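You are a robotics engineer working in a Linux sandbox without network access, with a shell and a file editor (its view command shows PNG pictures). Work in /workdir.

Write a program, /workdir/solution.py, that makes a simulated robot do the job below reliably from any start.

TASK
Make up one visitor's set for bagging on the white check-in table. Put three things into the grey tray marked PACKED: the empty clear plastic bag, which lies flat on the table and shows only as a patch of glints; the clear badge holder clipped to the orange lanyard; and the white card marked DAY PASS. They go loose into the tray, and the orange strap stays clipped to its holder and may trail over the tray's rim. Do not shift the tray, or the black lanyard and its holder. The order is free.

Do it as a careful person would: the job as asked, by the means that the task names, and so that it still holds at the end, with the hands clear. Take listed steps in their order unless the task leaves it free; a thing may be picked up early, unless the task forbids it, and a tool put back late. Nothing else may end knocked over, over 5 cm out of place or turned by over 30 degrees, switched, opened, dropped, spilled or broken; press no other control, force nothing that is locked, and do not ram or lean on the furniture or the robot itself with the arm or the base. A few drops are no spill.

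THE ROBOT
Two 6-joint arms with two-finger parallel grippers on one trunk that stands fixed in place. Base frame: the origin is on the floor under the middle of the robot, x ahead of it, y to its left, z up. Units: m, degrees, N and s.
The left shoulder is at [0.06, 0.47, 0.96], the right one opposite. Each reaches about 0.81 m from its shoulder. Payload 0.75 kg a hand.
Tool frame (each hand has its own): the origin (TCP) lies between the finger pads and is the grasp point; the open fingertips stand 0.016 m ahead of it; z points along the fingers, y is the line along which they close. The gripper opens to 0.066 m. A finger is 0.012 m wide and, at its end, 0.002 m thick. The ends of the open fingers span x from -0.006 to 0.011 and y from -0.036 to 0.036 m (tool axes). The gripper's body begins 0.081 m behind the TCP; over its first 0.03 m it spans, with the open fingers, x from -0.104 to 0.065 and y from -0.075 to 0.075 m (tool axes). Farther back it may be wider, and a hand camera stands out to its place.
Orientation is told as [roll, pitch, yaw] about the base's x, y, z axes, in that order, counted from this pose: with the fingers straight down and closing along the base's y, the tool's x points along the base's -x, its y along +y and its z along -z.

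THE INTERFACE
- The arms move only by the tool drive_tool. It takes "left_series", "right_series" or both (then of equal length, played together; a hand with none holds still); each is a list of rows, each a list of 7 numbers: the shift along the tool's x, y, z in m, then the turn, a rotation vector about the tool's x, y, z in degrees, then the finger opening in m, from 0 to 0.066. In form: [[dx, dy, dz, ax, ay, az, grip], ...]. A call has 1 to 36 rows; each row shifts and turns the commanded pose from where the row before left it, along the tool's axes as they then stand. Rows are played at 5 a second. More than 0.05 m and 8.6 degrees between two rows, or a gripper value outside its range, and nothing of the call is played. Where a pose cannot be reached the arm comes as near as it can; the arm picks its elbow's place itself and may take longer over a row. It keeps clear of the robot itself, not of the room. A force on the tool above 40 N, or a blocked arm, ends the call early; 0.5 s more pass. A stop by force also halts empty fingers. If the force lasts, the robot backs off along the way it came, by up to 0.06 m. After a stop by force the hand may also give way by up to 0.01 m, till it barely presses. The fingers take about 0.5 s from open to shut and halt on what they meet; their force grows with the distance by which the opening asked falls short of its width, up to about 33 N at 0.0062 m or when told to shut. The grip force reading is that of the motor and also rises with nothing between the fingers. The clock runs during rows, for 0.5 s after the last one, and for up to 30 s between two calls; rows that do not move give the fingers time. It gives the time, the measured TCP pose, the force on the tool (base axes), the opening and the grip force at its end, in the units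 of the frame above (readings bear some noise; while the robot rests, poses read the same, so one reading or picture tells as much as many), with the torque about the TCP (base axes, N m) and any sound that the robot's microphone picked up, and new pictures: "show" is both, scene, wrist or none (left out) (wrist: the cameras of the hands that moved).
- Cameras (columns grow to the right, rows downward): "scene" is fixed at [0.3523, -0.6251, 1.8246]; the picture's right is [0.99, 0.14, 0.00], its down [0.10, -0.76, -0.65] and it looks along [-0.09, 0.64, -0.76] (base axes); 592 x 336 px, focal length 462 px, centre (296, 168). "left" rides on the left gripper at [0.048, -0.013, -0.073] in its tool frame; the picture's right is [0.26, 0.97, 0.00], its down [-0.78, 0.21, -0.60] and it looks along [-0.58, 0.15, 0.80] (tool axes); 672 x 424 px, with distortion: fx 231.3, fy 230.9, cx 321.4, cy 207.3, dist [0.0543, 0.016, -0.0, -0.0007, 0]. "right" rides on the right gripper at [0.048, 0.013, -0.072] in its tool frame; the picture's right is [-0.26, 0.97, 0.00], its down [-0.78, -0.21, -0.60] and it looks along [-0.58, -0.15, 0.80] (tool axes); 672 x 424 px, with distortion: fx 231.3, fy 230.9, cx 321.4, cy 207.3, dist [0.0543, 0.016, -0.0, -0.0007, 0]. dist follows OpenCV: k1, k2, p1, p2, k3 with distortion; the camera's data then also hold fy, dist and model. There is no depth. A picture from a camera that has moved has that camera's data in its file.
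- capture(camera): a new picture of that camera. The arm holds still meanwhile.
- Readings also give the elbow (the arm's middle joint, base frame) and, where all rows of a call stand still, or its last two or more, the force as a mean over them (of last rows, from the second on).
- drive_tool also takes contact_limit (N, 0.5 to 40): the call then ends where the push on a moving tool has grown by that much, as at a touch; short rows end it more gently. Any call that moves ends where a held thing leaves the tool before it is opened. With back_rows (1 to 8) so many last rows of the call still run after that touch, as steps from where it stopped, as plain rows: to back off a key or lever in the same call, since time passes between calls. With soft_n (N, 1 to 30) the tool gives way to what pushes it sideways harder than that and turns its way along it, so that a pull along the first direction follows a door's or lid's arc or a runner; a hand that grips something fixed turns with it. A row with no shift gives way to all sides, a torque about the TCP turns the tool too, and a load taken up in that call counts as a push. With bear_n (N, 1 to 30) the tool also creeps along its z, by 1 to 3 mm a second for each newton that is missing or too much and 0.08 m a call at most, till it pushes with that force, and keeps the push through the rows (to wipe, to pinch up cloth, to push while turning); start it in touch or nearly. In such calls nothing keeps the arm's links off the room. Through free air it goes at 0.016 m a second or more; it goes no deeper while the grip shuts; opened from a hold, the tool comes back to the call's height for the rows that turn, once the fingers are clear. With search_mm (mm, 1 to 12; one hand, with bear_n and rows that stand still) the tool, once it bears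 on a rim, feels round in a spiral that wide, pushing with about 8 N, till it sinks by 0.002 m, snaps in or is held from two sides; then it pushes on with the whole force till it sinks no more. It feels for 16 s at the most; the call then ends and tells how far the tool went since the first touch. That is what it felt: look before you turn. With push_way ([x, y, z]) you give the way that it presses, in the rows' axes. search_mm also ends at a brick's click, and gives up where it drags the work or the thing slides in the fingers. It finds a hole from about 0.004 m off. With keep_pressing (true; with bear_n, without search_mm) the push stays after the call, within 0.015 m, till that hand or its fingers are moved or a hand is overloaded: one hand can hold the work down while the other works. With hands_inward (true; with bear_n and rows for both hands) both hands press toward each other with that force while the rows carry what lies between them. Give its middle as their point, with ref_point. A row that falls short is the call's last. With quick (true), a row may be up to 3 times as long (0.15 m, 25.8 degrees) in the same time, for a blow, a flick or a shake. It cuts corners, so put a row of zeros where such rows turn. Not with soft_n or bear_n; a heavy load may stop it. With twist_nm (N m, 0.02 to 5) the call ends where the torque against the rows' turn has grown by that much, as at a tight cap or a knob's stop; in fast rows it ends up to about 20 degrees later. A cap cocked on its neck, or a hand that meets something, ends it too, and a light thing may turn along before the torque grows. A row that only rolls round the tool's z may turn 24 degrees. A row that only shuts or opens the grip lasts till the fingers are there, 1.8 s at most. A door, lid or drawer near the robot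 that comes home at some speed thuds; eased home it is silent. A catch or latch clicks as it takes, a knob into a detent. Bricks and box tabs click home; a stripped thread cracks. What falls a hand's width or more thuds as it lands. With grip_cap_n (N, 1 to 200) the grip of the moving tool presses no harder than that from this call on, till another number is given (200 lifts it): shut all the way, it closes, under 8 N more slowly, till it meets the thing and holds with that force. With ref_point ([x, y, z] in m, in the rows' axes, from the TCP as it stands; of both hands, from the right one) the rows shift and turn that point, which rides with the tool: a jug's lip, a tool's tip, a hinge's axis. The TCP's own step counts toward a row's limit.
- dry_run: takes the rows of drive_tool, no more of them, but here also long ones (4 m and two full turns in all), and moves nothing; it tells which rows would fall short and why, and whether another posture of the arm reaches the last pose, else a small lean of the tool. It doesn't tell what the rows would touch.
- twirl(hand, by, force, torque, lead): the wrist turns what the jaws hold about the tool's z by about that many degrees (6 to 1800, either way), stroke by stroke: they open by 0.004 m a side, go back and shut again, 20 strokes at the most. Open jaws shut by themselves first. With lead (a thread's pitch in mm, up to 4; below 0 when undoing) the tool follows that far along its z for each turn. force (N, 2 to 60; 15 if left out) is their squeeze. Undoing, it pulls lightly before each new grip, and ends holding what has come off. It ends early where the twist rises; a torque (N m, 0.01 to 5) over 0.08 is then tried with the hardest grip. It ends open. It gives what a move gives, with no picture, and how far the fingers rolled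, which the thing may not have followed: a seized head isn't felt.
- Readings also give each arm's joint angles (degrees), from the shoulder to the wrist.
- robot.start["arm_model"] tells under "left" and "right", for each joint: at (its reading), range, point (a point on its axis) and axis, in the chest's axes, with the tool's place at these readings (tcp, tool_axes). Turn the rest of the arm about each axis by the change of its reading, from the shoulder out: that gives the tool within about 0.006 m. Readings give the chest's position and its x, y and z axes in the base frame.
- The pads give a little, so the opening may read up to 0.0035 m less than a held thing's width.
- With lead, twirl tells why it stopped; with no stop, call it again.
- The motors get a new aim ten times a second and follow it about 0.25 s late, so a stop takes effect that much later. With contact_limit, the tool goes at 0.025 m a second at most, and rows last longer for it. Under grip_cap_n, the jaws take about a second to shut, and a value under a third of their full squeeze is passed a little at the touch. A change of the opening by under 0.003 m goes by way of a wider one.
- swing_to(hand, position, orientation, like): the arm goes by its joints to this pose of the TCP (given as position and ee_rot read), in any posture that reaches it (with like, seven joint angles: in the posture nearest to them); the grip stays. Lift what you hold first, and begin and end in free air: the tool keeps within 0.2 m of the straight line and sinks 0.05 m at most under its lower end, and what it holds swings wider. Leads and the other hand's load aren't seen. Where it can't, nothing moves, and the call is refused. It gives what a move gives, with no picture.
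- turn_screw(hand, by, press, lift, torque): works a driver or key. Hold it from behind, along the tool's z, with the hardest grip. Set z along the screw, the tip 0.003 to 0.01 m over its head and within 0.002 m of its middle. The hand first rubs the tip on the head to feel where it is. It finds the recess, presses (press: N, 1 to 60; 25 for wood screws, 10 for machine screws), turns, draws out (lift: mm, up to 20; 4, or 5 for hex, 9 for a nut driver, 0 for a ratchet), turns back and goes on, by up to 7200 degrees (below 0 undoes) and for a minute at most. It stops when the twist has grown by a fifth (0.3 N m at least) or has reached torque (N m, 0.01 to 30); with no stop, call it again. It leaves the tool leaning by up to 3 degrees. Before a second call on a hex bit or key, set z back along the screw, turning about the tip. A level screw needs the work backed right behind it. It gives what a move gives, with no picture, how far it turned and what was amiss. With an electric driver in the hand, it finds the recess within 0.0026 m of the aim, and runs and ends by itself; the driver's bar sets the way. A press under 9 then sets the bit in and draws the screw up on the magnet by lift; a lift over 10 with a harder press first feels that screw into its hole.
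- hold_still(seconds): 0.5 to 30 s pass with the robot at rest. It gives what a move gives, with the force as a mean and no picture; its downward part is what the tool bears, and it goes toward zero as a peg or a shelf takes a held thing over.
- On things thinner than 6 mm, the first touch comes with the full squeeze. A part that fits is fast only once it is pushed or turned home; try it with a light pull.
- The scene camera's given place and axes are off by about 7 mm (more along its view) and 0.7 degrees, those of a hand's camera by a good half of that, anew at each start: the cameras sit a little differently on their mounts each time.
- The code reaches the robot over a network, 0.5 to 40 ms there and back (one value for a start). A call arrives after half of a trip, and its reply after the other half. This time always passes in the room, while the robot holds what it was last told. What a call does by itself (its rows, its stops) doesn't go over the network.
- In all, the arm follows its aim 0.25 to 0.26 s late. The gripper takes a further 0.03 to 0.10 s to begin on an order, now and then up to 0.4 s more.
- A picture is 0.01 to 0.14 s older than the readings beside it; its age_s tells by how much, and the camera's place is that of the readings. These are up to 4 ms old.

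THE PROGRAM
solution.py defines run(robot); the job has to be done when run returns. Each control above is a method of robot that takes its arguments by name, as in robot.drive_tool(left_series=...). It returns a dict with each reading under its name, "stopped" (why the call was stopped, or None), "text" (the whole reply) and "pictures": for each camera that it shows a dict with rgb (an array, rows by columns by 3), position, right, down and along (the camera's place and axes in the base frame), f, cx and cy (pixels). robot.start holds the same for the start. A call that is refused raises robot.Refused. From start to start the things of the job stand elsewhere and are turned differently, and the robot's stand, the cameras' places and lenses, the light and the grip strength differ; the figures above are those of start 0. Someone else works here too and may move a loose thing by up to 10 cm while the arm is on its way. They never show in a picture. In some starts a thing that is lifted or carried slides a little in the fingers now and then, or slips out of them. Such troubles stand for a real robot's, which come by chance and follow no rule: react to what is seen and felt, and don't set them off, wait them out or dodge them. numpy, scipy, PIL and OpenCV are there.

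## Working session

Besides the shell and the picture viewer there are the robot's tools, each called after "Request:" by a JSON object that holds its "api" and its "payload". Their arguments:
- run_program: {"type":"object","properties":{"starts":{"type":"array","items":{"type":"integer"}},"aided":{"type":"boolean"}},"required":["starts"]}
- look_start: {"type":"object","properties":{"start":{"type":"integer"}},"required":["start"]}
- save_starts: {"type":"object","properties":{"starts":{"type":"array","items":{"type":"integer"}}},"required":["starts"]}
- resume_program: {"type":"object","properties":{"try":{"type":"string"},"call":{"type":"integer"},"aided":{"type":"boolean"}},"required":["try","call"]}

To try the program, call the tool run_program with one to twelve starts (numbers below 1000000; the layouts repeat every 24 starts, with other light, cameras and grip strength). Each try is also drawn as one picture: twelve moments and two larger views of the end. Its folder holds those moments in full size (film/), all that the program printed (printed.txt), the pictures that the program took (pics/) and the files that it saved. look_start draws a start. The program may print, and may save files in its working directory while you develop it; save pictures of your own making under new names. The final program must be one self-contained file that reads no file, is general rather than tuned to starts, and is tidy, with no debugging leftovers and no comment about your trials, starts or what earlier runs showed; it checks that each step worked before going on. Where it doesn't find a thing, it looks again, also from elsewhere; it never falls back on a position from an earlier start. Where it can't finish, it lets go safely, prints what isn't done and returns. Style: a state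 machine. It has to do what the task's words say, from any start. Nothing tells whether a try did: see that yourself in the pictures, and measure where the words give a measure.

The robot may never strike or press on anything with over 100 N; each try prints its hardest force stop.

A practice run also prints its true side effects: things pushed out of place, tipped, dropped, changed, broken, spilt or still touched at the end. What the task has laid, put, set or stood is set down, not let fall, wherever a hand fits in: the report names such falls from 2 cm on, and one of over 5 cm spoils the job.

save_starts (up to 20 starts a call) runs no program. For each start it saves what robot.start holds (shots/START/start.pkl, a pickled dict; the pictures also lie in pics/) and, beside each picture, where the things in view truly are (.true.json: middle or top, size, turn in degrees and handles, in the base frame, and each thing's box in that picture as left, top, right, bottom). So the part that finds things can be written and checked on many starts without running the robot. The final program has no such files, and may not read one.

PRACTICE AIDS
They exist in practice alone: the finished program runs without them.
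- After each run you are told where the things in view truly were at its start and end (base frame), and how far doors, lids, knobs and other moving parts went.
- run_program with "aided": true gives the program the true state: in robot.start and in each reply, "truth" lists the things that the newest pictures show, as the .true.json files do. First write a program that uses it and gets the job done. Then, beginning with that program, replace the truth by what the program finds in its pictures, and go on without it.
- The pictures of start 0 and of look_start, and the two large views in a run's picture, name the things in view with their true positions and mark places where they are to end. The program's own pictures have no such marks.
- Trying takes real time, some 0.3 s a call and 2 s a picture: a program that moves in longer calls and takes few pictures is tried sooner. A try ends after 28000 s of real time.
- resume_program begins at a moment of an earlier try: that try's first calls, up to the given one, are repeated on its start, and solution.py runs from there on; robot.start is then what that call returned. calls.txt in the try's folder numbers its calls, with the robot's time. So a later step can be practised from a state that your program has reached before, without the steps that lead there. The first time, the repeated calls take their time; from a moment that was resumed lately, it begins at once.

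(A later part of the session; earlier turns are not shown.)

```bash
cd /workdir && ls -la . src dev runs && cat src/p1.py
```

```text
.:
total 48
drwxr-xr-x  9 agent agent 4096 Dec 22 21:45 .
drwxr-xr-x 22 root  root  4096 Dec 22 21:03 ..
drwxr-xr-x  2 agent agent 4096 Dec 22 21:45 dev
drwxr-xr-x  2 agent agent 4096 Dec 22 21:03 pics
drwxr-xr-x  9 agent agent 4096 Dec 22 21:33 runs
drwxr-xr-x 42 agent agent 4096 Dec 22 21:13 shots
-rw-r--r--  1 agent agent 8879 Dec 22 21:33 solution.py
drwxr-xr-x  2 agent agent 4096 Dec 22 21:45 src
drwxr-xr-x  3 agent agent 4096 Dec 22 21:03 start0
drwxr-xr-x  2 agent agent 4096 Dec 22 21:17 v

dev:
total 1748
drwxr-xr-x 2 agent agent   4096 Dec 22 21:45 .
drwxr-xr-x 9 agent agent   4096 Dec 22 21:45 ..
-rw-r--r-- 1 agent agent   1818 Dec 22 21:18 camerr.py
-rw-r--r-- 1 agent agent   1349 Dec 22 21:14 e1.py
-rw-r--r-- 1 agent agent   1350 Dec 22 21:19 e2.py
-rw-r--r-- 1 agent agent   1485 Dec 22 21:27 e3.py
-rw-r--r-- 1 agent agent   1053 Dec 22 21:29 e4.py
-rw-r--r-- 1 agent agent   3088 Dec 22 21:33 e5.py
-rw-r--r-- 1 agent agent   1344 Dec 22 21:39 fing.py
-rw-r--r-- 1 agent agent   1335 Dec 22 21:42 fing2.py
-rw-r--r-- 1 agent agent   1839 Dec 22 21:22 fit1.py
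-rw-r--r-- 1 agent agent   3738 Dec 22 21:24 fit2.py
-rw-r--r-- 1 agent agent    881 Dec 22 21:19 k1.py
-rw-r--r-- 1 agent agent   5791 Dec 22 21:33 lib0.py
-rw-r--r-- 1 agent agent 854912 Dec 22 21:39 med_left.npy
-rw-r--r-- 1 agent agent 854912 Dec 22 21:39 med_right.npy
-rw-r--r-- 1 agent agent    752 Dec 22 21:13 mont.py
-rw-r--r-- 1 agent agent    608 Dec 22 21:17 mp.py
-rw-r--r-- 1 agent agent   1041 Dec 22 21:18 plate.py
-rw-r--r-- 1 agent agent   1589 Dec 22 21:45 t1.py

runs:
total 36
drwxr-xr-x 9 agent agent 4096 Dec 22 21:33 .
drwxr-xr-x 9 agent agent 4096 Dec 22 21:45 ..
drwxr-xr-x 4 agent agent 4096 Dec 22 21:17 003_start0
drwxr-xr-x 4 agent agent 4096 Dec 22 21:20 004_start12
drwxr-xr-x 4 agent agent 4096 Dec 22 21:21 004_start14
drwxr-xr-x 4 agent agent 4096 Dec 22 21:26 005_start0
drwxr-xr-x 4 agent agent 4096 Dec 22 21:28 006_start0
drwxr-xr-x 4 agent agent 4096 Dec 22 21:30 007_start0
drwxr-xr-x 4 agent agent 4096 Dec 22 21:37 008_start0

src:
total 40
drwxr-xr-x 2 agent agent  4096 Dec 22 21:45 .
drwxr-xr-x 9 agent agent  4096 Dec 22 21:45 ..
-rw-r--r-- 1 agent agent  6462 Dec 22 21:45 p1.py
-rw-r--r-- 1 agent agent 17591 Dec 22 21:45 p2.py
-rw-r--r-- 1 agent agent  2208 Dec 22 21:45 p3.py
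"""Pack a visitor's set: day pass, plastic bag and badge holder go into the grey tray.

The card is slid over the table's edge and pinched there, the bag is pinched up from the
table, and the holder is carried by the crimp of its orange lanyard. Every picture refines
one joint estimate of the things' places and of the errors of the arms and the cameras.
"""
import itertools
from collections import namedtuple

import cv2
import numpy as np

HANDS = ("left", "right")
UP = np.array([0.0, 0.0, 1.0])
DEG = np.pi / 180

# The things, in metres.
SIZES = {"card": (0.127, 0.076), "holder": (0.104, 0.072), "bag": (0.147, 0.100),
         "tray": (0.260, 0.200)}
TABLE_HEIGHT = 0.94
TRAY_HEIGHT = 0.05
TRAY_FLOOR = 0.003

# The gripper, in its tool frame. Finger points count y outward from the finger's inner face.
FULLY_OPEN = 0.066
TIP = 0.016
BODY_BOXES = [((-0.04, 0.04), (-0.078, 0.078), (-0.13, -0.081)),
              ((-0.14, 0.0), (-0.03, 0.03), (-0.14, -0.081)),
              ((0.03, 0.068), (-0.03, 0.03), (-0.11, -0.068))]
FINGER_EDGES = np.array([[[0.0115, 0.0165, -0.0095], [0.006, 0.003, 0.016]],
                         [[0.006, 0.001, 0.016], [-0.006, 0.001, 0.016]],
                         [[-0.006, 0.001, 0.016], [-0.009, 0.001, -0.0095]]])
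FINGER_HULL = np.array([[0.006, 0.0, 0.016], [-0.006, 0.0, 0.016], [0.006, 0.003, 0.016],
                        [-0.006, 0.003, 0.016], [0.017, 0.03, -0.035], [-0.014, 0.03, -0.035],
                        [0.031, 0.004, -0.06], [0.031, 0.02, -0.06], [-0.018, 0.0, -0.06],
                        [-0.022, 0.0, -0.081], [-0.022, 0.04, -0.081]])


# ---------------------------------------------------------------- geometry

def rotation(vector):
    return cv2.Rodrigues(np.asarray(vector, float))[0]


def rotation_vector(matrix):
    return cv2.Rodrigues(np.ascontiguousarray(matrix))[0].ravel()


def pose(position, axes):
    """The 4 x 4 matrix of a frame."""
    frame = np.eye(4)
    frame[:3, :3], frame[:3, 3] = axes, position
    return frame


def inverse(frame):
    return pose(-frame[:3, :3].T @ frame[:3, 3], frame[:3, :3].T)


def apply(frame, points):
    return np.asarray(points, float) @ frame[:3, :3].T + frame[:3, 3]


def shifted(frame, shift):
    return pose(frame[:3, 3] + shift, frame[:3, :3])


def blend(start, end, part):
    turn = rotation_vector(start[:3, :3].T @ end[:3, :3])
    return pose(start[:3, 3] + part * (end[:3, 3] - start[:3, 3]),
                start[:3, :3] @ rotation(part * turn))


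def heading(angle):
    return np.array([np.cos(angle), np.sin(angle), 0.0])


def bearing(vector):
    return np.arctan2(vector[1], vector[0])


def wrapped(angle, period=2 * np.pi):
    return (angle + period / 2) % period - period / 2


def downward(yaw, lean=0.0, toward=0.0):
    """Tool axes with the fingers down, turned by yaw, then leaning in the direction toward."""
    return rotation(lean * heading(toward - np.pi / 2)) @ rotation(yaw * UP) @ np.diag([-1.0, 1, -1])


def edgewise(direction, dip):
    """Tool axes with one finger above the other, pointing in a direction and down by dip."""
    z = np.cos(dip) * heading(direction) - np.sin(dip) * UP
    x = heading(direction + np.pi / 2)
    return np.column_stack([x, np.cross(z, x), z])


class Rectangle(namedtuple("Rectangle", "centre yaw size")):
    """A level rectangle; size is along and across yaw."""

    @property
    def frame(self):
        return pose(self.centre, rotation(self.yaw * UP))

    def corners(self):
        signs = np.array([[1, -1, 0], [1, 1, 0], [-1, 1, 0], [-1, -1, 0]])
        return apply(self.frame, signs * [self.size[0] / 2, self.size[1] / 2, 0])

    def distance(self, points):
        """How far points lie outside, seen from above; negative inside."""
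        over = np.abs(apply(inverse(self.frame), points)[..., :2]) - np.array(self.size) / 2
        return np.linalg.norm(np.maximum(over, 0), axis=-1) + np.minimum(over.max(axis=-1), 0)


class Kinematics:
    """The six moving joints of one arm."""

    JOINTS = [0, 1, 3, 4, 5, 6]

    def __init__(self, start, hand):
        model = start["arm_model"][hand]
        chest = np.array(start["chest position"])
        self.at = np.array(model["at"])[self.JOINTS] * DEG
        self.low, self.high = np.array(model["range"])[self.JOINTS].T * DEG
        self.points = np.array(model["point"])[self.JOINTS] + chest
        self.axes = np.array(model["axis"])[self.JOINTS]
        self.home = pose(model["tcp"] + chest, rotation(rotation_vector(
            np.array(model["tool_axes"]).T @ downward(0))) @ downward(0))
        self.shoulder = self.points[1]

    def chain(self, joints):
        """The tool's pose, and a point and the axis of every joint."""
        turn, shift, points, axes = np.eye(3), np.zeros(3), [], []
        for point, axis, angle in zip(self.points, self.axes, joints - self.at):
            points.append(turn @ point + shift)
            axes.append(turn @ axis)
            turn = turn @ rotation(axis * angle)
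            shift = points[-1] - turn @ point
        return pose(shift, turn) @ self.home, np.array(points), np.array(axes)

    def solve(self, target, joints):
        """The joint angles near the given ones that reach target, or None."""
        for _ in range(40):
            tool, points, axes = self.chain(joints)
            error = np.r_[target[:3, 3] - tool[:3, 3],
                          0.2 * rotation_vector(target[:3, :3] @ tool[:3, :3].T)]
            if np.linalg.norm(error) < 2e-4:
                return joints
            slope = np.vstack([np.cross(axes, tool[:3, 3] - points).T, 0.2 * axes.T])
            step = np.linalg.solve(slope.T @ slope + 2e-5 * np.eye(6), slope.T @ error)
            joints = joints + step * min(1.0, 0.3 / np.abs(step).max())
        return None


Reading = namedtuple("Reading", "tool joints width squeeze")


def read_arm(reply, hand):
    roll, pitch, yaw = np.array(reply[hand + "_ee_rot"]) * DEG
    axes = rotation(yaw * UP) @ rotation([0, pitch, 0]) @ rotation([roll, 0, 0]) @ downward(0)
    return Reading(pose(reply[hand + "_position"], axes),
                   np.array(reply[hand + "_joint angles"])[Kinematics.JOINTS] * DEG,
                   reply[hand + "_width"], reply[hand + "_grasp_force"])


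def on_finger(points, side, width):
    """Finger points in the tool frame, for the finger on that side (1 or -1) of the opening."""
    return (points + [0, width / 2, 0]) * [1, side, 1]
```

```bash
cd /workdir && cat src/p2.py src/p3.py
```

```text
# ---------------------------------------------------------------- pictures

def blurred(image, sigma):
    return cv2.GaussianBlur(image.astype(np.float32), (0, 0), sigma)


def disc(radius):
    return cv2.getStructuringElement(cv2.MORPH_ELLIPSE, (2 * radius + 1, 2 * radius + 1))


def grown(mask, radius):
    return cv2.dilate(mask.astype(np.uint8), disc(radius)) > 0


def sample(image, pixels):
    """The image's values at a grid of pixel places; zero outside it."""
    return cv2.remap(image.astype(np.float32), pixels.astype(np.float32), None, cv2.INTER_LINEAR)


class Shot:
    """A picture, the readings beside it, and the feature images drawn from it."""

    def __init__(self, name, picture, readings):
        self.name, self.readings = name, dict(readings)
        self.read_camera = pose(picture["position"], np.column_stack(
            [picture["right"], picture["down"], picture["along"]]))
        self.focal = np.array([picture["f"], picture.get("fy", picture["f"])])
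        self.middle = np.array([picture["cx"], picture["cy"]])
        self.distortion = picture.get("dist", np.zeros(5))
        self.rgb = np.asarray(picture["rgb"], np.float32)
        red, green, blue = np.moveaxis(blurred(self.rgb, 0.8) + 6, 2, 0)
        self.light = np.log((red + green + blue) / 3)
        self.tint = blurred(np.log(blue / green), 0.8)
        self.orange = (red > 2.4 * blue) & (red > 1.4 * green) & (red > 70)
        self.clear = np.ones(red.shape, bool)

    def project(self, camera, points):
        local = apply(inverse(camera), points)
        x, y = np.moveaxis(np.clip(local[..., :2] / np.maximum(local[..., 2:], 1e-4), -4, 4), -1, 0)
        k1, k2, p1, p2, k3 = self.distortion
        r2 = x * x + y * y
        scale = 1 + r2 * (k1 + r2 * (k2 + r2 * k3))
        bent = np.stack([x * scale + 2 * p1 * x * y + p2 * (r2 + 2 * x * x),
                         y * scale + p1 * (r2 + 2 * y * y) + 2 * p2 * x * y], axis=-1)
        return bent * self.focal + self.middle


class Plan:
    """A square piece of a picture redrawn as seen from straight above; columns are x, rows y."""

    def __init__(self, shot, camera, centre, radius, cell):
        self.centre, self.cell, self.half = np.asarray(centre, float), cell, int(radius / cell)
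        steps = np.arange(-self.half, self.half + 1) * cell
        x, y = np.meshgrid(steps, steps)
        self.points = np.dstack([x, y, np.zeros_like(x)]) + self.centre
        self.pixels = shot.project(camera, self.points)
        self.seen = self.of(shot.clear) > 0.99

    def of(self, image):
        return sample(image, self.pixels)

    def turned_steps(self, feature, usable, yaws):
        """For each yaw: the feature's steps along and across it and where they count, in a
        plan turned by that yaw."""
        image = blurred(self.of(feature), 0.7)
        kernel = np.array([[-1, 0, 0, 0, 1]], np.float32)
        layers = np.dstack([cv2.filter2D(image, -1, kernel), cv2.filter2D(image, -1, kernel.T),
                            ~grown(~usable, 3)]).astype(np.float32)
        for yaw in yaws:
            matrix = cv2.getRotationMatrix2D((self.half, self.half), yaw / DEG, 1)
            dx, dy, counts = cv2.split(cv2.warpAffine(layers, matrix, image.shape))
            cos, sin = np.float32([np.cos(yaw), np.sin(yaw)])
            yield yaw, cos * dx + sin * dy, cos * dy - sin * dx, counts

    def place(self, yaw, column, row):
        """The base-frame point of a cell of the plan turned by yaw."""
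        return self.centre + rotation(yaw * UP) @ [column - self.half, row - self.half, 0] * self.cell

    def rectangles(self, feature, usable, size_at, contrast, slack):
        """Rectangles whose inside is higher in the feature, as (score, rectangle), best first.

        A side that shows counts for a rectangle, one that should show and doesn't counts
        against it, and a hidden one is left out. A full outline scores 1.
        """
        found, reach = [], 2 * round(slack / self.cell) + 1
        for yaw, along, across, counts in self.turned_steps(feature, usable, np.arange(0, 180, 4) * DEG):
            size = size_at(yaw)
            length, width = (round(side / self.cell / 2) for side in size)
            total = 0
            for axis, step, other, offset, span in ((1, along, across, length, width),
                                                    (0, across, along, width, length)):
                side_shape = (1, 2 * span + 1) if axis else (2 * span + 1, 1)
                slack_shape = (1, reach) if axis else (reach, 1)
                for sign in (1, -1):
                    vote = (np.clip((sign * step - np.abs(other)) / contrast, 0, 1) - 0.35) * counts
                    side = cv2.boxFilter(vote, -1, side_shape, normalize=False, borderType=cv2.BORDER_CONSTANT)
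                    side = 0.9 * cv2.dilate(side, np.ones(slack_shape, np.uint8)) + 0.1 * side
                    total = total + np.roll(side, sign * offset, axis)
            inner = total[width:-width, length:-length]
            _, best, _, (column, row) = cv2.minMaxLoc(inner)
            centre = self.place(yaw, column + length, row + width)
            found.append((best / (2.6 * (length + width)), Rectangle(centre, yaw, size)))
        return sorted(found, key=lambda item: -item[0])


# ---------------------------------------------------------------- the estimate

class World:
    """A Kalman filter over the places of the table, tray, card and holder, the cameras' seats
    on their mounts and the offsets of the arms' joints, fed with outlines found in pictures."""

    MOUNT = [0.004] * 3 + [0.4 * DEG] * 3
    OFFSETS = np.array([1.2, 0.6, 0.7, 3.0, 2.0, 3.5]) * DEG
    LOOSE = [0.1, 0.1, 0.5]
    SPREADS = {"scene": [0.007, 0.007, 0.012] + [0.7 * DEG] * 3, "left": MOUNT, "right": MOUNT,
               "left joints": OFFSETS, "right joints": OFFSETS, "height": [0.005],
               "edge": [0.1, 0.5], "tray": LOOSE, "card": LOOSE, "holder": LOOSE}
    CONTRAST = {"fingers": 0.35, "edge": 0.15, "tray": 0.15, "card": 0.025, "holder": 0.025}

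    def __init__(self, start):
        self.kinematics = {hand: Kinematics(start, hand) for hand in HANDS}
        ends = np.cumsum([len(spread) for spread in self.SPREADS.values()])
        self.slot = {name: np.arange(end - len(spread), end)
                     for (name, spread), end in zip(self.SPREADS.items(), ends)}
        self.state = np.zeros(ends[-1])
        self.covariance = np.diag(np.concatenate(list(self.SPREADS.values())) ** 2)
        self.state[self.slot["height"]] = TABLE_HEIGHT

    def part(self, name, state=None):
        return (self.state if state is None else state)[self.slot[name]]

    @property
    def height(self):
        return self.part("height")[0]

    def table(self, state=None):
        """The table's frame: on its near edge, x pointing onto the table."""
        x, yaw = self.part("edge", state)
        return pose([x, 0, self.part("height", state)[0]], rotation(yaw * UP))

    def inset(self, points):
        """How far points lie inside the table's near edge."""
        return apply(inverse(self.table()), points)[..., 0]

    def thing(self, name, state=None):
        x, y, yaw = self.part(name, state)
        return Rectangle(np.array([x, y, self.part("height", state)[0]]), yaw, SIZES[name])

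    def correction(self, hand, joints, state=None):
        """What turns a read pose of the hand into its true pose."""
        chain = self.kinematics[hand].chain
        return chain(joints + self.part(hand + " joints", state))[0] @ inverse(chain(joints)[0])

    def tool(self, hand, reading, state=None):
        return self.correction(hand, reading.joints, state) @ reading.tool

    def camera(self, shot, state=None):
        seat = self.part(shot.name, state)
        camera = shot.read_camera @ pose(seat[:3], rotation(seat[3:]))
        if shot.name in HANDS:
            return self.correction(shot.name, shot.readings[shot.name].joints, state) @ camera
        return camera

    def plan(self, shot, centre, radius, cell, above=0.0):
        return Plan(shot, self.camera(shot), [centre[0], centre[1], self.height + above], radius, cell)

    def mask_robot(self, shot):
        """Mark the parts of a picture that the robot itself hides."""
        camera, hidden = self.camera(shot), np.zeros(shot.clear.shape, np.uint8)

        def hide(points):
            outline = cv2.convexHull(shot.project(camera, points).astype(np.int32))
            cv2.fillConvexPoly(hidden, outline, 1)

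        for hand in HANDS if shot.name == "scene" else [shot.name]:
            reading = shot.readings[hand]
            tool = self.tool(hand, reading)
            for side in (1, -1):
                hide(apply(tool, on_finger(FINGER_HULL, side, reading.width)))
            if shot.name == "scene":
                for box in BODY_BOXES:
                    hide(apply(tool, list(itertools.product(*box))))
                links = self.kinematics[hand].chain(reading.joints)[1][[1, 2, 4, 5]]
                padding = 0.03 * np.array(list(itertools.product((1, -1), repeat=3)))
                for near, far in zip(links, links[1:]):
                    hide(np.vstack([near + padding, far + padding]))
        shot.clear = ~grown(hidden, 5)

    def outline(self, name, shot, viewpoint, state):
        """The lines of an outline as seen from viewpoint, each with the higher side on its left."""
        if name == "fingers":
            reading = shot.readings[shot.name]
            lines = [on_finger(FINGER_EDGES, side, reading.width)[:, ::-side] for side in (1, -1)]
            return apply(self.tool(shot.name, reading, state), np.vstack(lines))
        if name == "edge":
            ends = np.array([[0, y, 0] for y in np.linspace(0.6, -0.45, 6)])
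            return apply(self.table(state), np.stack([ends[:-1], ends[1:]], axis=1))
        corners = self.thing(name, state).corners()
        lines = np.stack([corners, np.roll(corners, -1, axis=0)], axis=1)
        if name == "tray":
            hidden_foot = np.cross(lines[:, 1] - lines[:, 0], viewpoint - lines[:, 0])[:, 2] > 0
            lines[hidden_foot] += TRAY_HEIGHT * UP
            return lines[:, ::-1]
        return lines + (0.002 * UP if name == "holder" else 0)

    @staticmethod
    def slope(function, state, columns):
        """The function's value and its derivative by the given columns of the state."""
        value = function(state)
        slope = np.zeros((len(value), len(state)))
        for column in columns:
            nudged = state.copy()
            nudged[column] += 1e-5
            slope[:, column] = (function(nudged) - value) / 1e-5
        return value, slope

    def fuse(self, misfit, columns, mean, covariance, state, tolerance):
        """Combine a prior with misfits given in standard deviations; those far beyond the
        tolerance count little. Returns the state, its covariance and the cost."""
        information = np.linalg.inv(covariance)
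        for _ in range(2):
            value, slope = self.slope(misfit, state, columns)
            step = np.zeros(len(state))
            for scale in (8, 4, 2, 1, 1, 1):
                weighted = slope.T / (1 + ((value + slope @ step) / (scale * tolerance)) ** 2) ** 2
                posterior = np.linalg.inv(information + weighted @ slope)
                step = posterior @ (information @ (mean - state) - weighted @ value)
            state = state + step
        squares = misfit(state) ** 2
        cost = (state - mean) @ information @ (state - mean) + np.sum(squares / (1 + squares / tolerance ** 2))
        return state, (posterior + posterior.T) / 2, cost

    def released(self, name, values):
        """State and covariance with all that is known of one thing replaced by a rough guess."""
        state, covariance, slot = self.state.copy(), self.covariance.copy(), self.slot[name]
        state[slot] = values
        covariance[slot, :] = covariance[:, slot] = 0
        covariance[slot, slot] = np.array(self.SPREADS[name]) ** 2
        return state, covariance

    def forget(self, name):
        self.state, self.covariance = self.released(name, self.part(name))

    def loosen(self, hand):
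        """Allow for the joints' offsets changing a little with the posture."""
        slot = self.slot[hand + " joints"]
        self.covariance[slot, slot] += (0.12 * DEG) ** 2

    def follow(self, shot, name, guess=None, slack=0.008):
        """Fit an outline to the picture, from a fresh guess of its place or else from where it
        is believed to be. Returns the share of the outline in view that was found; the estimate
        changes only if that is most of it."""
        mean, covariance = (self.state, self.covariance) if guess is None else self.released(name, guess)
        viewpoint = self.camera(shot)[:3, 3]
        columns = np.concatenate([self.slot[part] for part in (shot.name, shot.name + " joints", "height", name)
                                  if part in self.slot])
        parts = np.linspace(0.1, 0.9, 5 if name == "fingers" else 14)[:, None]

        def points(state, ahead=0.0):
            lines = self.outline(name, shot, viewpoint, state)[:, None]
            return (lines[:, :, 0] + (parts + ahead) * (lines[:, :, 1] - lines[:, :, 0])).reshape(-1, 3)

        def pixels(state, ahead=0.0):
            return shot.project(self.camera(shot, state), points(state, ahead))

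        def tangents(state):
            ahead = pixels(state, 0.01) - pixels(state)
            return ahead / (np.linalg.norm(ahead, axis=1, keepdims=True) + 1e-9)

        per_metre = shot.focal[0] / np.linalg.norm(points(mean) - viewpoint, axis=1)
        noise = np.hypot(1.0, 0.001 * per_metre)
        if guess is None:
            left = tangents(mean) @ [[0, -1], [1, 0]]
            slope = self.slope(lambda state: np.sum(pixels(state) * left, axis=1), mean, columns)[1]
            reach = 3 * np.sqrt(np.sum(slope @ covariance * slope, axis=1))
        else:
            reach = slack * per_metre
        usable = self.has_backdrop(name, points(mean), viewpoint)
        state = mean
        for narrowing in (1.0, 0.5, 0.15):
            radius = np.minimum(narrowing * reach + 2.5 * noise, 35)
            spots, left, in_view, found = self.seek(shot, name, pixels(state), tangents(state), radius)
            in_view &= usable
            found &= in_view
            if found.sum() < 8:
                return 0.0

            def misfit(state, spots=spots, left=left, found=found):
                return (np.sum((pixels(state) - spots) * left, axis=1) / noise)[found]

            state, posterior, cost = self.fuse(misfit, columns, mean, covariance, state, 2 + 2 * narrowing)
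        share = np.sum(np.abs(misfit(state)) < 2) / in_view.sum()
        if share < 0.55:
            return share
        if guess is not None:
            before = self.state.copy()
            yaw = self.slot[name][-1]
            before[yaw] = state[yaw] + wrapped(before[yaw] - state[yaw], np.pi)
            unmoved = self.fuse(misfit, columns, before, self.covariance, state, 2.3)
            if unmoved[2] < cost + 14:
                state, posterior, _ = unmoved
        self.state, self.covariance = state, posterior
        return share

    def has_backdrop(self, name, points, viewpoint):
        """Which points of an outline stand out against what lies behind them."""
        if name == "edge":
            return (self.inset(viewpoint) > 0) & (self.thing("tray").distance(points) > 0.06)
        if name == "tray":
            rays = points - viewpoint
            behind = viewpoint + rays * ((self.height - viewpoint[2]) / np.minimum(rays[:, 2:], -1e-3))
            return self.inset(behind) > 0.012
        return np.ones(len(points), bool)

    def seek(self, shot, name, pixels, tangents, radius):
        """Search across a line, at each of its pixels, for the step that marks it."""
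        left = tangents @ [[0, -1], [1, 0]]
        offsets = np.arange(-38, 38.1, 0.5)
        across = pixels[:, None] + offsets[:, None] * left[:, None]
        feature = shot.tint if name == "holder" else shot.light
        profile = np.mean([sample(feature, across + shift * tangents[:, None]) for shift in range(-3, 4)], axis=0)
        clear = np.ones_like(shot.clear) if name == "fingers" else shot.clear
        free = sample(~grown(shot.orange, 3) & np.pad(clear[4:-4, 4:-4], 4), across) > 0.99
        offsets, free = offsets[3:-3], free[:, 6:] & free[:, :-6]
        step = (profile[:, 6:] - profile[:, :-6]) * free
        peaks = (step >= np.roll(step, 1, axis=1)) & (step >= np.roll(step, -1, axis=1))
        peaks &= np.roll(free, 1, axis=1) & np.roll(free, -1, axis=1) & (np.abs(offsets) <= radius[:, None])
        merit = step * peaks * (1 - 0.4 * (offsets / radius[:, None]) ** 2)
        spots = pixels + offsets[merit.argmax(axis=1), None] * left
        return spots, left, free[:, len(offsets) // 2], merit.max(axis=1) > self.CONTRAST[name]

    def touched(self, hand, reading, above):
        """Learn from the fingertips resting that far above the table."""
        tips = np.vstack([on_finger(FINGER_HULL[:2], side, reading.width) for side in (1, -1)])

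        def misfit(state):
            lowest = apply(self.tool(hand, reading, state), tips)[:, 2].min()
            return (lowest - above - self.part("height", state)) / 0.001

        columns = np.r_[self.slot[hand + " joints"], self.slot["height"]]
        self.state, self.covariance, _ = self.fuse(misfit, columns, self.state, self.covariance, self.state, 4)


# ---------------------------------------------------------------- finding things

WORKSPACE = np.array([0.48, 0.05, TABLE_HEIGHT])


def find_edge(world, shot):
    """Place the table's near edge: the longest step from dark to bright in front of the robot."""
    plan = world.plan(shot, WORKSPACE, 0.55, 0.004)
    lines = []
    for yaw, along, across, counts in plan.turned_steps(shot.light, plan.seen, np.arange(-30, 31) * DEG):
        matrix = cv2.getRotationMatrix2D((plan.half, plan.half), yaw / DEG, 1)
        beyond = np.roll(cv2.warpAffine(np.exp(plan.of(shot.light)), matrix, plan.seen.shape), -4, axis=1)
        votes = np.sum(np.clip((along - np.abs(across)) / 0.4, 0, 1) * counts * beyond, axis=0)
        lines.append((votes.max(), yaw, plan.place(yaw, votes.argmax(), plan.half)))
    _, yaw, point = max(lines, key=lambda line: line[0])
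    return world.follow(shot, "edge", [point[0] + point[1] * np.tan(yaw), yaw], 0.012) > 0.55


def find_tray(world, shot, near=WORKSPACE):
    """Place the tray by its dark outline, which its walls widen along the line of sight."""
    plan = world.plan(shot, near, 0.45, 0.004, TRAY_HEIGHT / 2)
    sight = plan.centre - world.camera(shot)[:3, 3]

    def size_at(yaw):
        return SIZES["tray"] + np.abs(rotation(-yaw * UP) @ sight * TRAY_HEIGHT / sight[2])[:2]

    backdrop = world.inset(plan.points - sight * TRAY_HEIGHT / 2 / sight[2]) > 0.005
    usable = plan.seen & backdrop & (plan.of(shot.orange) < 0.1)
    score, tray = plan.rectangles(-shot.light, usable, size_at, 0.3, 0.008)[0]
    trace("tray", shot.name, score)
    return score > 0.25 and world.follow(shot, "tray", [*tray.centre[:2], tray.yaw], 0.016) > 0.55


def find_card(world, shot, near, radius, least=0.5):
    """The card as a rectangle a little brighter than what it lies on, or None."""
    plan = world.plan(shot, near, radius, 0.002)
    usable = plan.seen & (plan.of(shot.orange) < 0.1)
    score, card = plan.rectangles(shot.light, usable, lambda yaw: SIZES["card"], 0.05, 0.004)[0]
    trace("card", shot.name, score)
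    if score > least and world.follow(shot, "card", [*card.centre[:2], card.yaw]) > 0.55:
        return world.thing("card")
    return None
```

```bash
cd /workdir && cat dev/lib0.py dev/e5.py dev/t1.py dev/mp.py dev/mont.py
```

```text
import numpy as np, cv2, pickle, time
from scipy.spatial.transform import Rotation as Rot
DOWN=np.diag([-1.,1.,-1.])
np.set_printoptions(precision=4,suppress=True,linewidth=200)
def rpy(r,p,y): return Rot.from_euler('xyz',[r,p,y],degrees=True).as_matrix()@DOWN
def to_rpy(R): return Rot.from_matrix(R@DOWN).as_euler('xyz',degrees=True)
class Bot:
    def __init__(s,robot):
        s.r=robot; s.last=robot.start; s.truth={}
        s.upd(robot.start)
        s.grip={h:min(0.066,max(0,robot.start[h+'_width'])) for h in('left','right')}
        s.cmd={h:s.pose(h) for h in('left','right')}
    def upd(s,o):
        if 'left_position' in o: s.last=o
        tr=o.get('truth')
        if tr:
            if isinstance(tr,dict): tr=tr.get('things',[])
            for t in tr: s.truth[t['name']]=t
        return o
    def pose(s,h): return np.array(s.last[h+'_position']),rpy(*s.last[h+'_ee_rot'])
    def rep(s,h,tag=''):
        o=s.last
        print(f"{tag:10s} t={o['clock']} p={o[h+'_position']} r={o[h+'_ee_rot']} F={o[h+'_ft_force']} w={o[h+'_width']} g={o[h+'_grasp_force']} stop={o['stopped']}")
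    def rows(s,h,p0,R0,p,R,grip,step=0.03,ang=8.0):
        rv=Rot.from_matrix(R0.T@R).as_rotvec()
        n=int(max(1,np.ceil(np.linalg.norm(p-p0)/step),np.ceil(np.degrees(np.linalg.norm(rv))/ang)))
        out=[];Rk=R0
        for k in range(n):
            out.append([*map(float,Rk.T@(p-p0)/n),*map(float,np.degrees(rv)/n),float(grip)])
            Rk=Rk@Rot.from_rotvec(rv/n).as_matrix()
        return out
    def drive(s,h,rows,tag='',**kw):
        o=s.upd(s.r.drive_tool(**{h+'_series':rows},**kw)); s.grip[h]=rows[-1][6]; s.rep(h,tag); return o
    def go(s,h,p,R=None,grip=None,step=0.03,tag='go',**kw):
        p0,R0=s.pose(h); R=R0 if R is None else R
        grip=s.grip[h] if grip is None else grip
        rows=s.rows(h,p0,R0,np.array(p,float),R,grip,step)
        while len(rows)>36:
            s.drive(h,rows[:36],tag); rows=rows[36:]
        print('   aim',np.array(p),to_rpy(R).round(1))
        return s.drive(h,rows,tag,**kw)
    def cap(s,c):
        o=s.upd(s.r.capture(camera=c)); return o['pictures'][c]
    def tr(s,n):
        t=s.truth[n]; print('   TRUTH',{k:v for k,v in t.items() if k not in('box','corners')}); return t
class Kin:
    def __init__(s,start,h):
        m=start['arm_model'][h];i=[0,1,3,4,5,6];c=np.array(start['chest position'])
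        s.q0=np.array(m['at'])[i];s.rng=np.array(m['range'])[i];s.pt=np.array(m['point'])[i]+c;s.ax=np.array(m['axis'])[i]
        s.tcp=np.array(m['tcp'])+c;s.R=np.array(m['tool_axes']).T
    def fk(s,q):
        R=np.eye(3);t=np.zeros(3);pts=[];axs=[]
        for p,a,d in zip(s.pt,s.ax,np.radians(q-s.q0)):
            pts.append(R@p+t);axs.append(R@a)
            Q=Rot.from_rotvec(a*d).as_matrix();t=t+R@(p-Q@p);R=R@Q
        return R@s.tcp+t,R@s.R,np.array(pts),np.array(axs)
    def ik(s,p,R,q):
        q=np.array(q,float)
        for it in range(100):
            pp,RR,pts,axs=s.fk(q)
            e=np.r_[p-pp,0.2*Rot.from_matrix(R@RR.T).as_rotvec()]
            if np.linalg.norm(e)<1e-5:break
            J=np.r_[np.cross(axs,pp-pts).T,0.2*axs.T]
            d=np.linalg.solve(J.T@J+1e-5*np.eye(6),J.T@e);d*=min(1,0.2/np.abs(d).max())
            q=np.clip(q+np.degrees(d),s.rng[:,0],s.rng[:,1])
        return q,np.linalg.norm(e)
    def path(s,q,p,R):
        p0,R0,_,_=s.fk(q);rv=Rot.from_matrix(R0.T@R).as_rotvec();w=0
        for t in np.linspace(0,1,16)[1:]:
            q,e=s.ik(p0+(np.array(p)-p0)*t,R0@Rot.from_rotvec(rv*t).as_matrix(),q);w=max(w,e)
        return q,w
def side(az,dip,up):
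    az,dip=np.radians([az,dip]);z=np.array([np.cos(az)*np.cos(dip),np.sin(az)*np.cos(dip),-np.sin(dip)])
    x=up*np.array([-np.sin(az),np.cos(az),0]);return np.array([x,np.cross(z,x),z]).T
def lean(az,l,yaw):
    a=np.radians(az);return Rot.from_rotvec(np.radians(l)*np.array([np.sin(a),-np.cos(a),0])).as_matrix()@rpy(0,0,yaw)
import builtins
_LOG=[]
def print(*a):
    if not _LOG:_LOG.append(open('log.txt','w'))
    builtins.print(*a,file=_LOG[0],flush=True)
class H:
    def __init__(s,b,h): s.b=b;s.h=h
    def Z(s,n=2): return [[0,0,0,0,0,0,s.b.grip[s.h]]]*n
    @property
    def p(s): return s.b.pose(s.h)[0]
    @property
    def R(s): return s.b.pose(s.h)[1]
    def drive(s,rows,tag,**kw):
        o=s.b.drive(s.h,rows,tag,**kw)
        for l in o['text'].split('\n'):
            if not l.startswith(('left_','right_','chest','clock','left joints','right joints')):print('   >>',l)
        return o
    def go(s,p,R=None,grip=None,step=0.03,tag='go',still=1,**kw):
        b,h=s.b,s.h
        p0,R0=b.pose(h);R=R0 if R is None else R
        if grip is not None:b.grip[h]=grip
        return s.drive(b.rows(h,p0,R0,np.array(p,float),R,b.grip[h],step)+s.Z(still),tag+str(np.round(p,3)),**kw)
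    def set(s,g,n=3,**kw):
        s.b.grip[s.h]=g;return s.drive(s.Z(n),'grip',**kw)
    def see(s,n):
        t=s.b.truth[n];print('   ==',n[-10:],t['centre'],t.get('yaw'),t.get('tilt'),t.get('foot_top_z'),t.get('own_corners',''));return np.array(t['centre'])
class T(H):
    def __init__(s,b,h): s.b=b;s.h=h;s.cp,s.cR=b.pose(h)
    def go(s,p,R=None,grip=None,step=0.03,tag='go',still=1,ang=8,**kw):
        return s.path([(p,R,grip)],step,tag,still,ang,**kw)
    def path(s,wps,step=0.03,tag='go',still=1,ang=8,**kw):
        b,h=s.b,s.h;rows=[]
        for p,R,grip in wps:
            R=s.cR if R is None else R;p=np.array(p,float)
            if grip is not None:b.grip[h]=grip
            rows+=b.rows(h,s.cp,s.cR,p,R,b.grip[h],step,ang);s.cp,s.cR=p,R
        rows+=s.Z(still)
        while len(rows)>36: s.drive(rows[:36],'part');rows=rows[36:]
        o=s.drive(rows,tag+str(np.round(p,3)),**kw)
        if o['stopped'] or 'reach' in o['text']: s.cp,s.cR=b.pose(h)
        return o
def run(robot):
    b=Bot(robot); a=T(b,'left');go=a.go
    card=lambda:a.see('day pass')
    c=card();R=rpy(0,0,0)
    go(c+[0,0,0.035],R,0.0,show='wrist');c=card()
    yaw=b.truth['day pass']['yaw'];turn=(90-yaw+90)%180-90
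    go(c+[0,0,0.035],rpy(0,0,-turn/2),0.0)
    go(c+[0,0,0.008],step=.006,show='wrist');card()
    go(a.cp,rpy(0,0,turn/2),ang=5,show='wrist');c=card()
    go(a.cp+[.263-c[0],.235-c[1],0],step=.01,tag='drag',show='wrist');c=card()
    go(a.cp+[.263-c[0],.235-c[1],0],step=.01,tag='drag',show='wrist');c=card()
    go(a.p+[0,0,.03],step=.01,tag='lift')
    go(a.cp+[0,0,.07],R,.066,tag='lift',show='wrist');c=card()
    S=side(0,12,1)
    go([.185,c[1],1.02],S,.04,show='wrist')
    go([.185,c[1],.95],S,.04)
    go([.229,c[1],.95],S,.04,step=.008,show='both');card()
    a.set(0,show='both');card()
    go(a.cp+[0,0,.05],S,step=.015,show='both');card()
    t=np.array(b.truth['packed tray']['centre'])
    go([.33,.2,1.09],side(-20,35,1));
    S=side(-30,50,1)
    go([t[0]-.0,t[1]+.01,1.07],S,show='both');card()
    foot=b.truth['day pass']['foot_top_z'][0]
    go(a.cp+[0,0,.946-foot],S,step=.01,show='both');card()
    a.set(.008,show='both');card()
    d=np.array([np.cos(np.radians(-30)),np.sin(np.radians(-30)),0])
    hgt=a.p[2]-.943;L=hgt/np.sin(np.radians(50));piv=a.p+d*L*np.cos(np.radians(50));piv[2]=.943
    for th,g,dip in((35,.02,60),(18,.03,66)):
        S=side(-30,dip,1)
        go(piv+L*(-d*np.cos(np.radians(th))+np.array([0,0,np.sin(np.radians(th))]))+S[:,1]*g/2,S,g,step=.005,ang=3,show='both');card()
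    go(a.cp-d*.02,step=.004,show='both');card()
    go(a.cp+[0,0,.1],show='both');card()
    bag=lambda:a.see('plastic bag');c=bag()
    R=lean(-20,30,-20)
    go(c+[0,0,.11],R,.05,show='wrist')
    go(c+[0,0,.035],R,.05,show='wrist');c=bag()
    go(c-R[:,2]*.016+[0,0,-.006],R,.05,step=.006,show='wrist');bag()
    for g in(.035,.02,.01):a.set(g,1)
    a.set(0,show='wrist');bag()
    go(a.cp+[0,0,.13],step=.015,show='both');bag()
    R=lean(-50,20,-50)
    go([t[0],t[1]+.02,1.08],R,show='both');bag()
    go([t[0],t[1]+.02,.975],R,step=.015,show='both');bag()
    a.set(.03,show='both');bag()
    go(a.cp+[0,0,.12],step=.015,show='both');bag()
    go([.3,.4,1.12],rpy(0,0,0),.066,show='scene');bag()
    a=T(b,'right');go=a.go
    hol=lambda:a.see("orange lanyard's badge holder");hol()
    c=np.array([.373,-.163,.94]);R=rpy(0,0,21)
    go(c+[0,0,.12],R,.04,show='wrist')
    go(c+[0,0,.05],R,.04,show='wrist');hol()
    go(c+[0,0,.013],R,.04,step=.006,show='wrist');hol()
    a.set(0,show='wrist');hol()
    go(a.cp+[-.02,0,.08],step=.012,show='both');hol()
    R=lean(50,30,21)
    go(a.cp+[0,0,.16],R,step=.012,show='both');hol()
    go([t[0],t[1]+.03,1.18],R,step=.012,show='both');hol()
    go(a.cp+[0,0,.95-b.truth["orange lanyard's badge holder"]['foot_top_z'][0]],R,step=.012,show='both');hol()
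    go(a.cp+[.03,-.02,-.04],step=.008,show='both');hol()
    go([*(a.cp[:2]+[.04,-.03]),.975],lean(50,15,21),step=.008,show='both');hol()
    a.set(.03,show='both');hol()
    go(a.cp+[-.02,-.02,.12],R,step=.015,show='both');hol()
import sys,pickle,json,time
sys.path.insert(0,'dev')
from mont import mont
from PIL import Image
TR=[]
def trace(*a):TR.append(a)
for f in('p1','p2','p3'):exec(compile(open(f'src/{f}.py').read(),f'src/{f}.py','exec'))
np.set_printoptions(precision=0,suppress=True,linewidth=200)
NAMES={'card':'day pass','tray':'packed tray','holder':"orange lanyard's badge holder",'bag':'plastic bag'}
def load(s):
    st=pickle.load(open(f'shots/{s}/start.pkl','rb'));th={}
    for c in['scene','left','right']:
        for t in json.load(open(f'shots/{s}/pics/000_{c}.true.json'))['things']: th.setdefault(t['name'],t)
    w=World(st);rd={h:read_arm(st,h) for h in HANDS}
    return st,th,w,{c:Shot(c,st['pictures'][c],rd) for c in st['pictures']}
def err(r,th,n):
    if r is None:return None
    t=th[NAMES[n]];return np.r_[(r.centre-t['centre'])[:2]*1000,wrapped(r.yaw/DEG-t.get('yaw',166),180)].round().astype(int).tolist()
if __name__=='__main__':
  for s in range(40):
    st,th,w,S=load(s);sc=S['scene'];t0=time.time();TR.clear()
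    w.mask_robot(sc);e=find_edge(w,sc);t=find_tray(w,sc);c=find_card(w,sc,[.45,.2],.45)
    ex=th[NAMES['holder']]['centre'][0]-.032
    out=[s,int(e),int(t),round((w.part('edge')[0]-ex)*1000),round(w.part('edge')[1]/DEG,1),err(w.thing('tray'),th,'tray'),err(c,th,'card')]
    L=S['left'];f=w.follow(L,'fingers');w.mask_robot(L);c=find_card(w,L,th['day pass']['centre'],.2,.35);a=w.follow(L,'tray');b=w.follow(L,'edge')
    print(*out,'| %.2f %.2f %.2f'%(f,a,b),err(c,th,'card'),w.part('left joints')/DEG,[round(float(x[2]),2) for x in TR],round(time.time()-t0,1))
import sys,numpy as np,cv2,glob
from PIL import Image
sys.path.insert(0,'/workdir/dev')
from mont import mont
run=glob.glob(f'/workdir/runs/{sys.argv[1]}*')[0]; cols=int(sys.argv[2]); sc=float(sys.argv[3])
ims=[]
for n in sys.argv[4:]:
  for f in sorted(glob.glob(f'{run}/{n}*.png' if '/' in n else f'{run}/pics/{n}*.png')):
    im=np.array(Image.open(f).convert('RGB')); im=cv2.resize(im,None,fx=sc,fy=sc,interpolation=cv2.INTER_AREA if sc<1 else cv2.INTER_CUBIC)
    cv2.putText(im,f.split('/')[-1][:-4],(4,14),0,0.45,(255,255,0),1); ims.append(im)
Image.fromarray(mont(ims,cols)).save('/workdir/v/a.png')
import pickle,sys,numpy as np,cv2
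from PIL import Image
def mont(ims,cols):
    h=max(i.shape[0] for i in ims);w=max(i.shape[1] for i in ims)
    rows=(len(ims)+cols-1)//cols
    out=np.zeros((rows*h,cols*w,3),np.uint8)
    for k,i in enumerate(ims):
        if i.ndim==2:i=np.dstack([i]*3)
        out[k//cols*h:k//cols*h+i.shape[0],k%cols*w:k%cols*w+i.shape[1]]=i
    return out
if __name__=='__main__':
  for g in range(4):
    ims=[]
    for s in range(g*6,g*6+6):
        d=pickle.load(open(f'shots/{s}/start.pkl','rb'))
        im=cv2.resize(d['pictures']['scene']['rgb'],None,fx=1.4,fy=1.4,interpolation=cv2.INTER_CUBIC)
        cv2.putText(im,str(s),(5,25),0,1,(255,255,0),2);ims.append(im)
    Image.fromarray(mont(ims,2)).save(f'v/m{g}.png')
```

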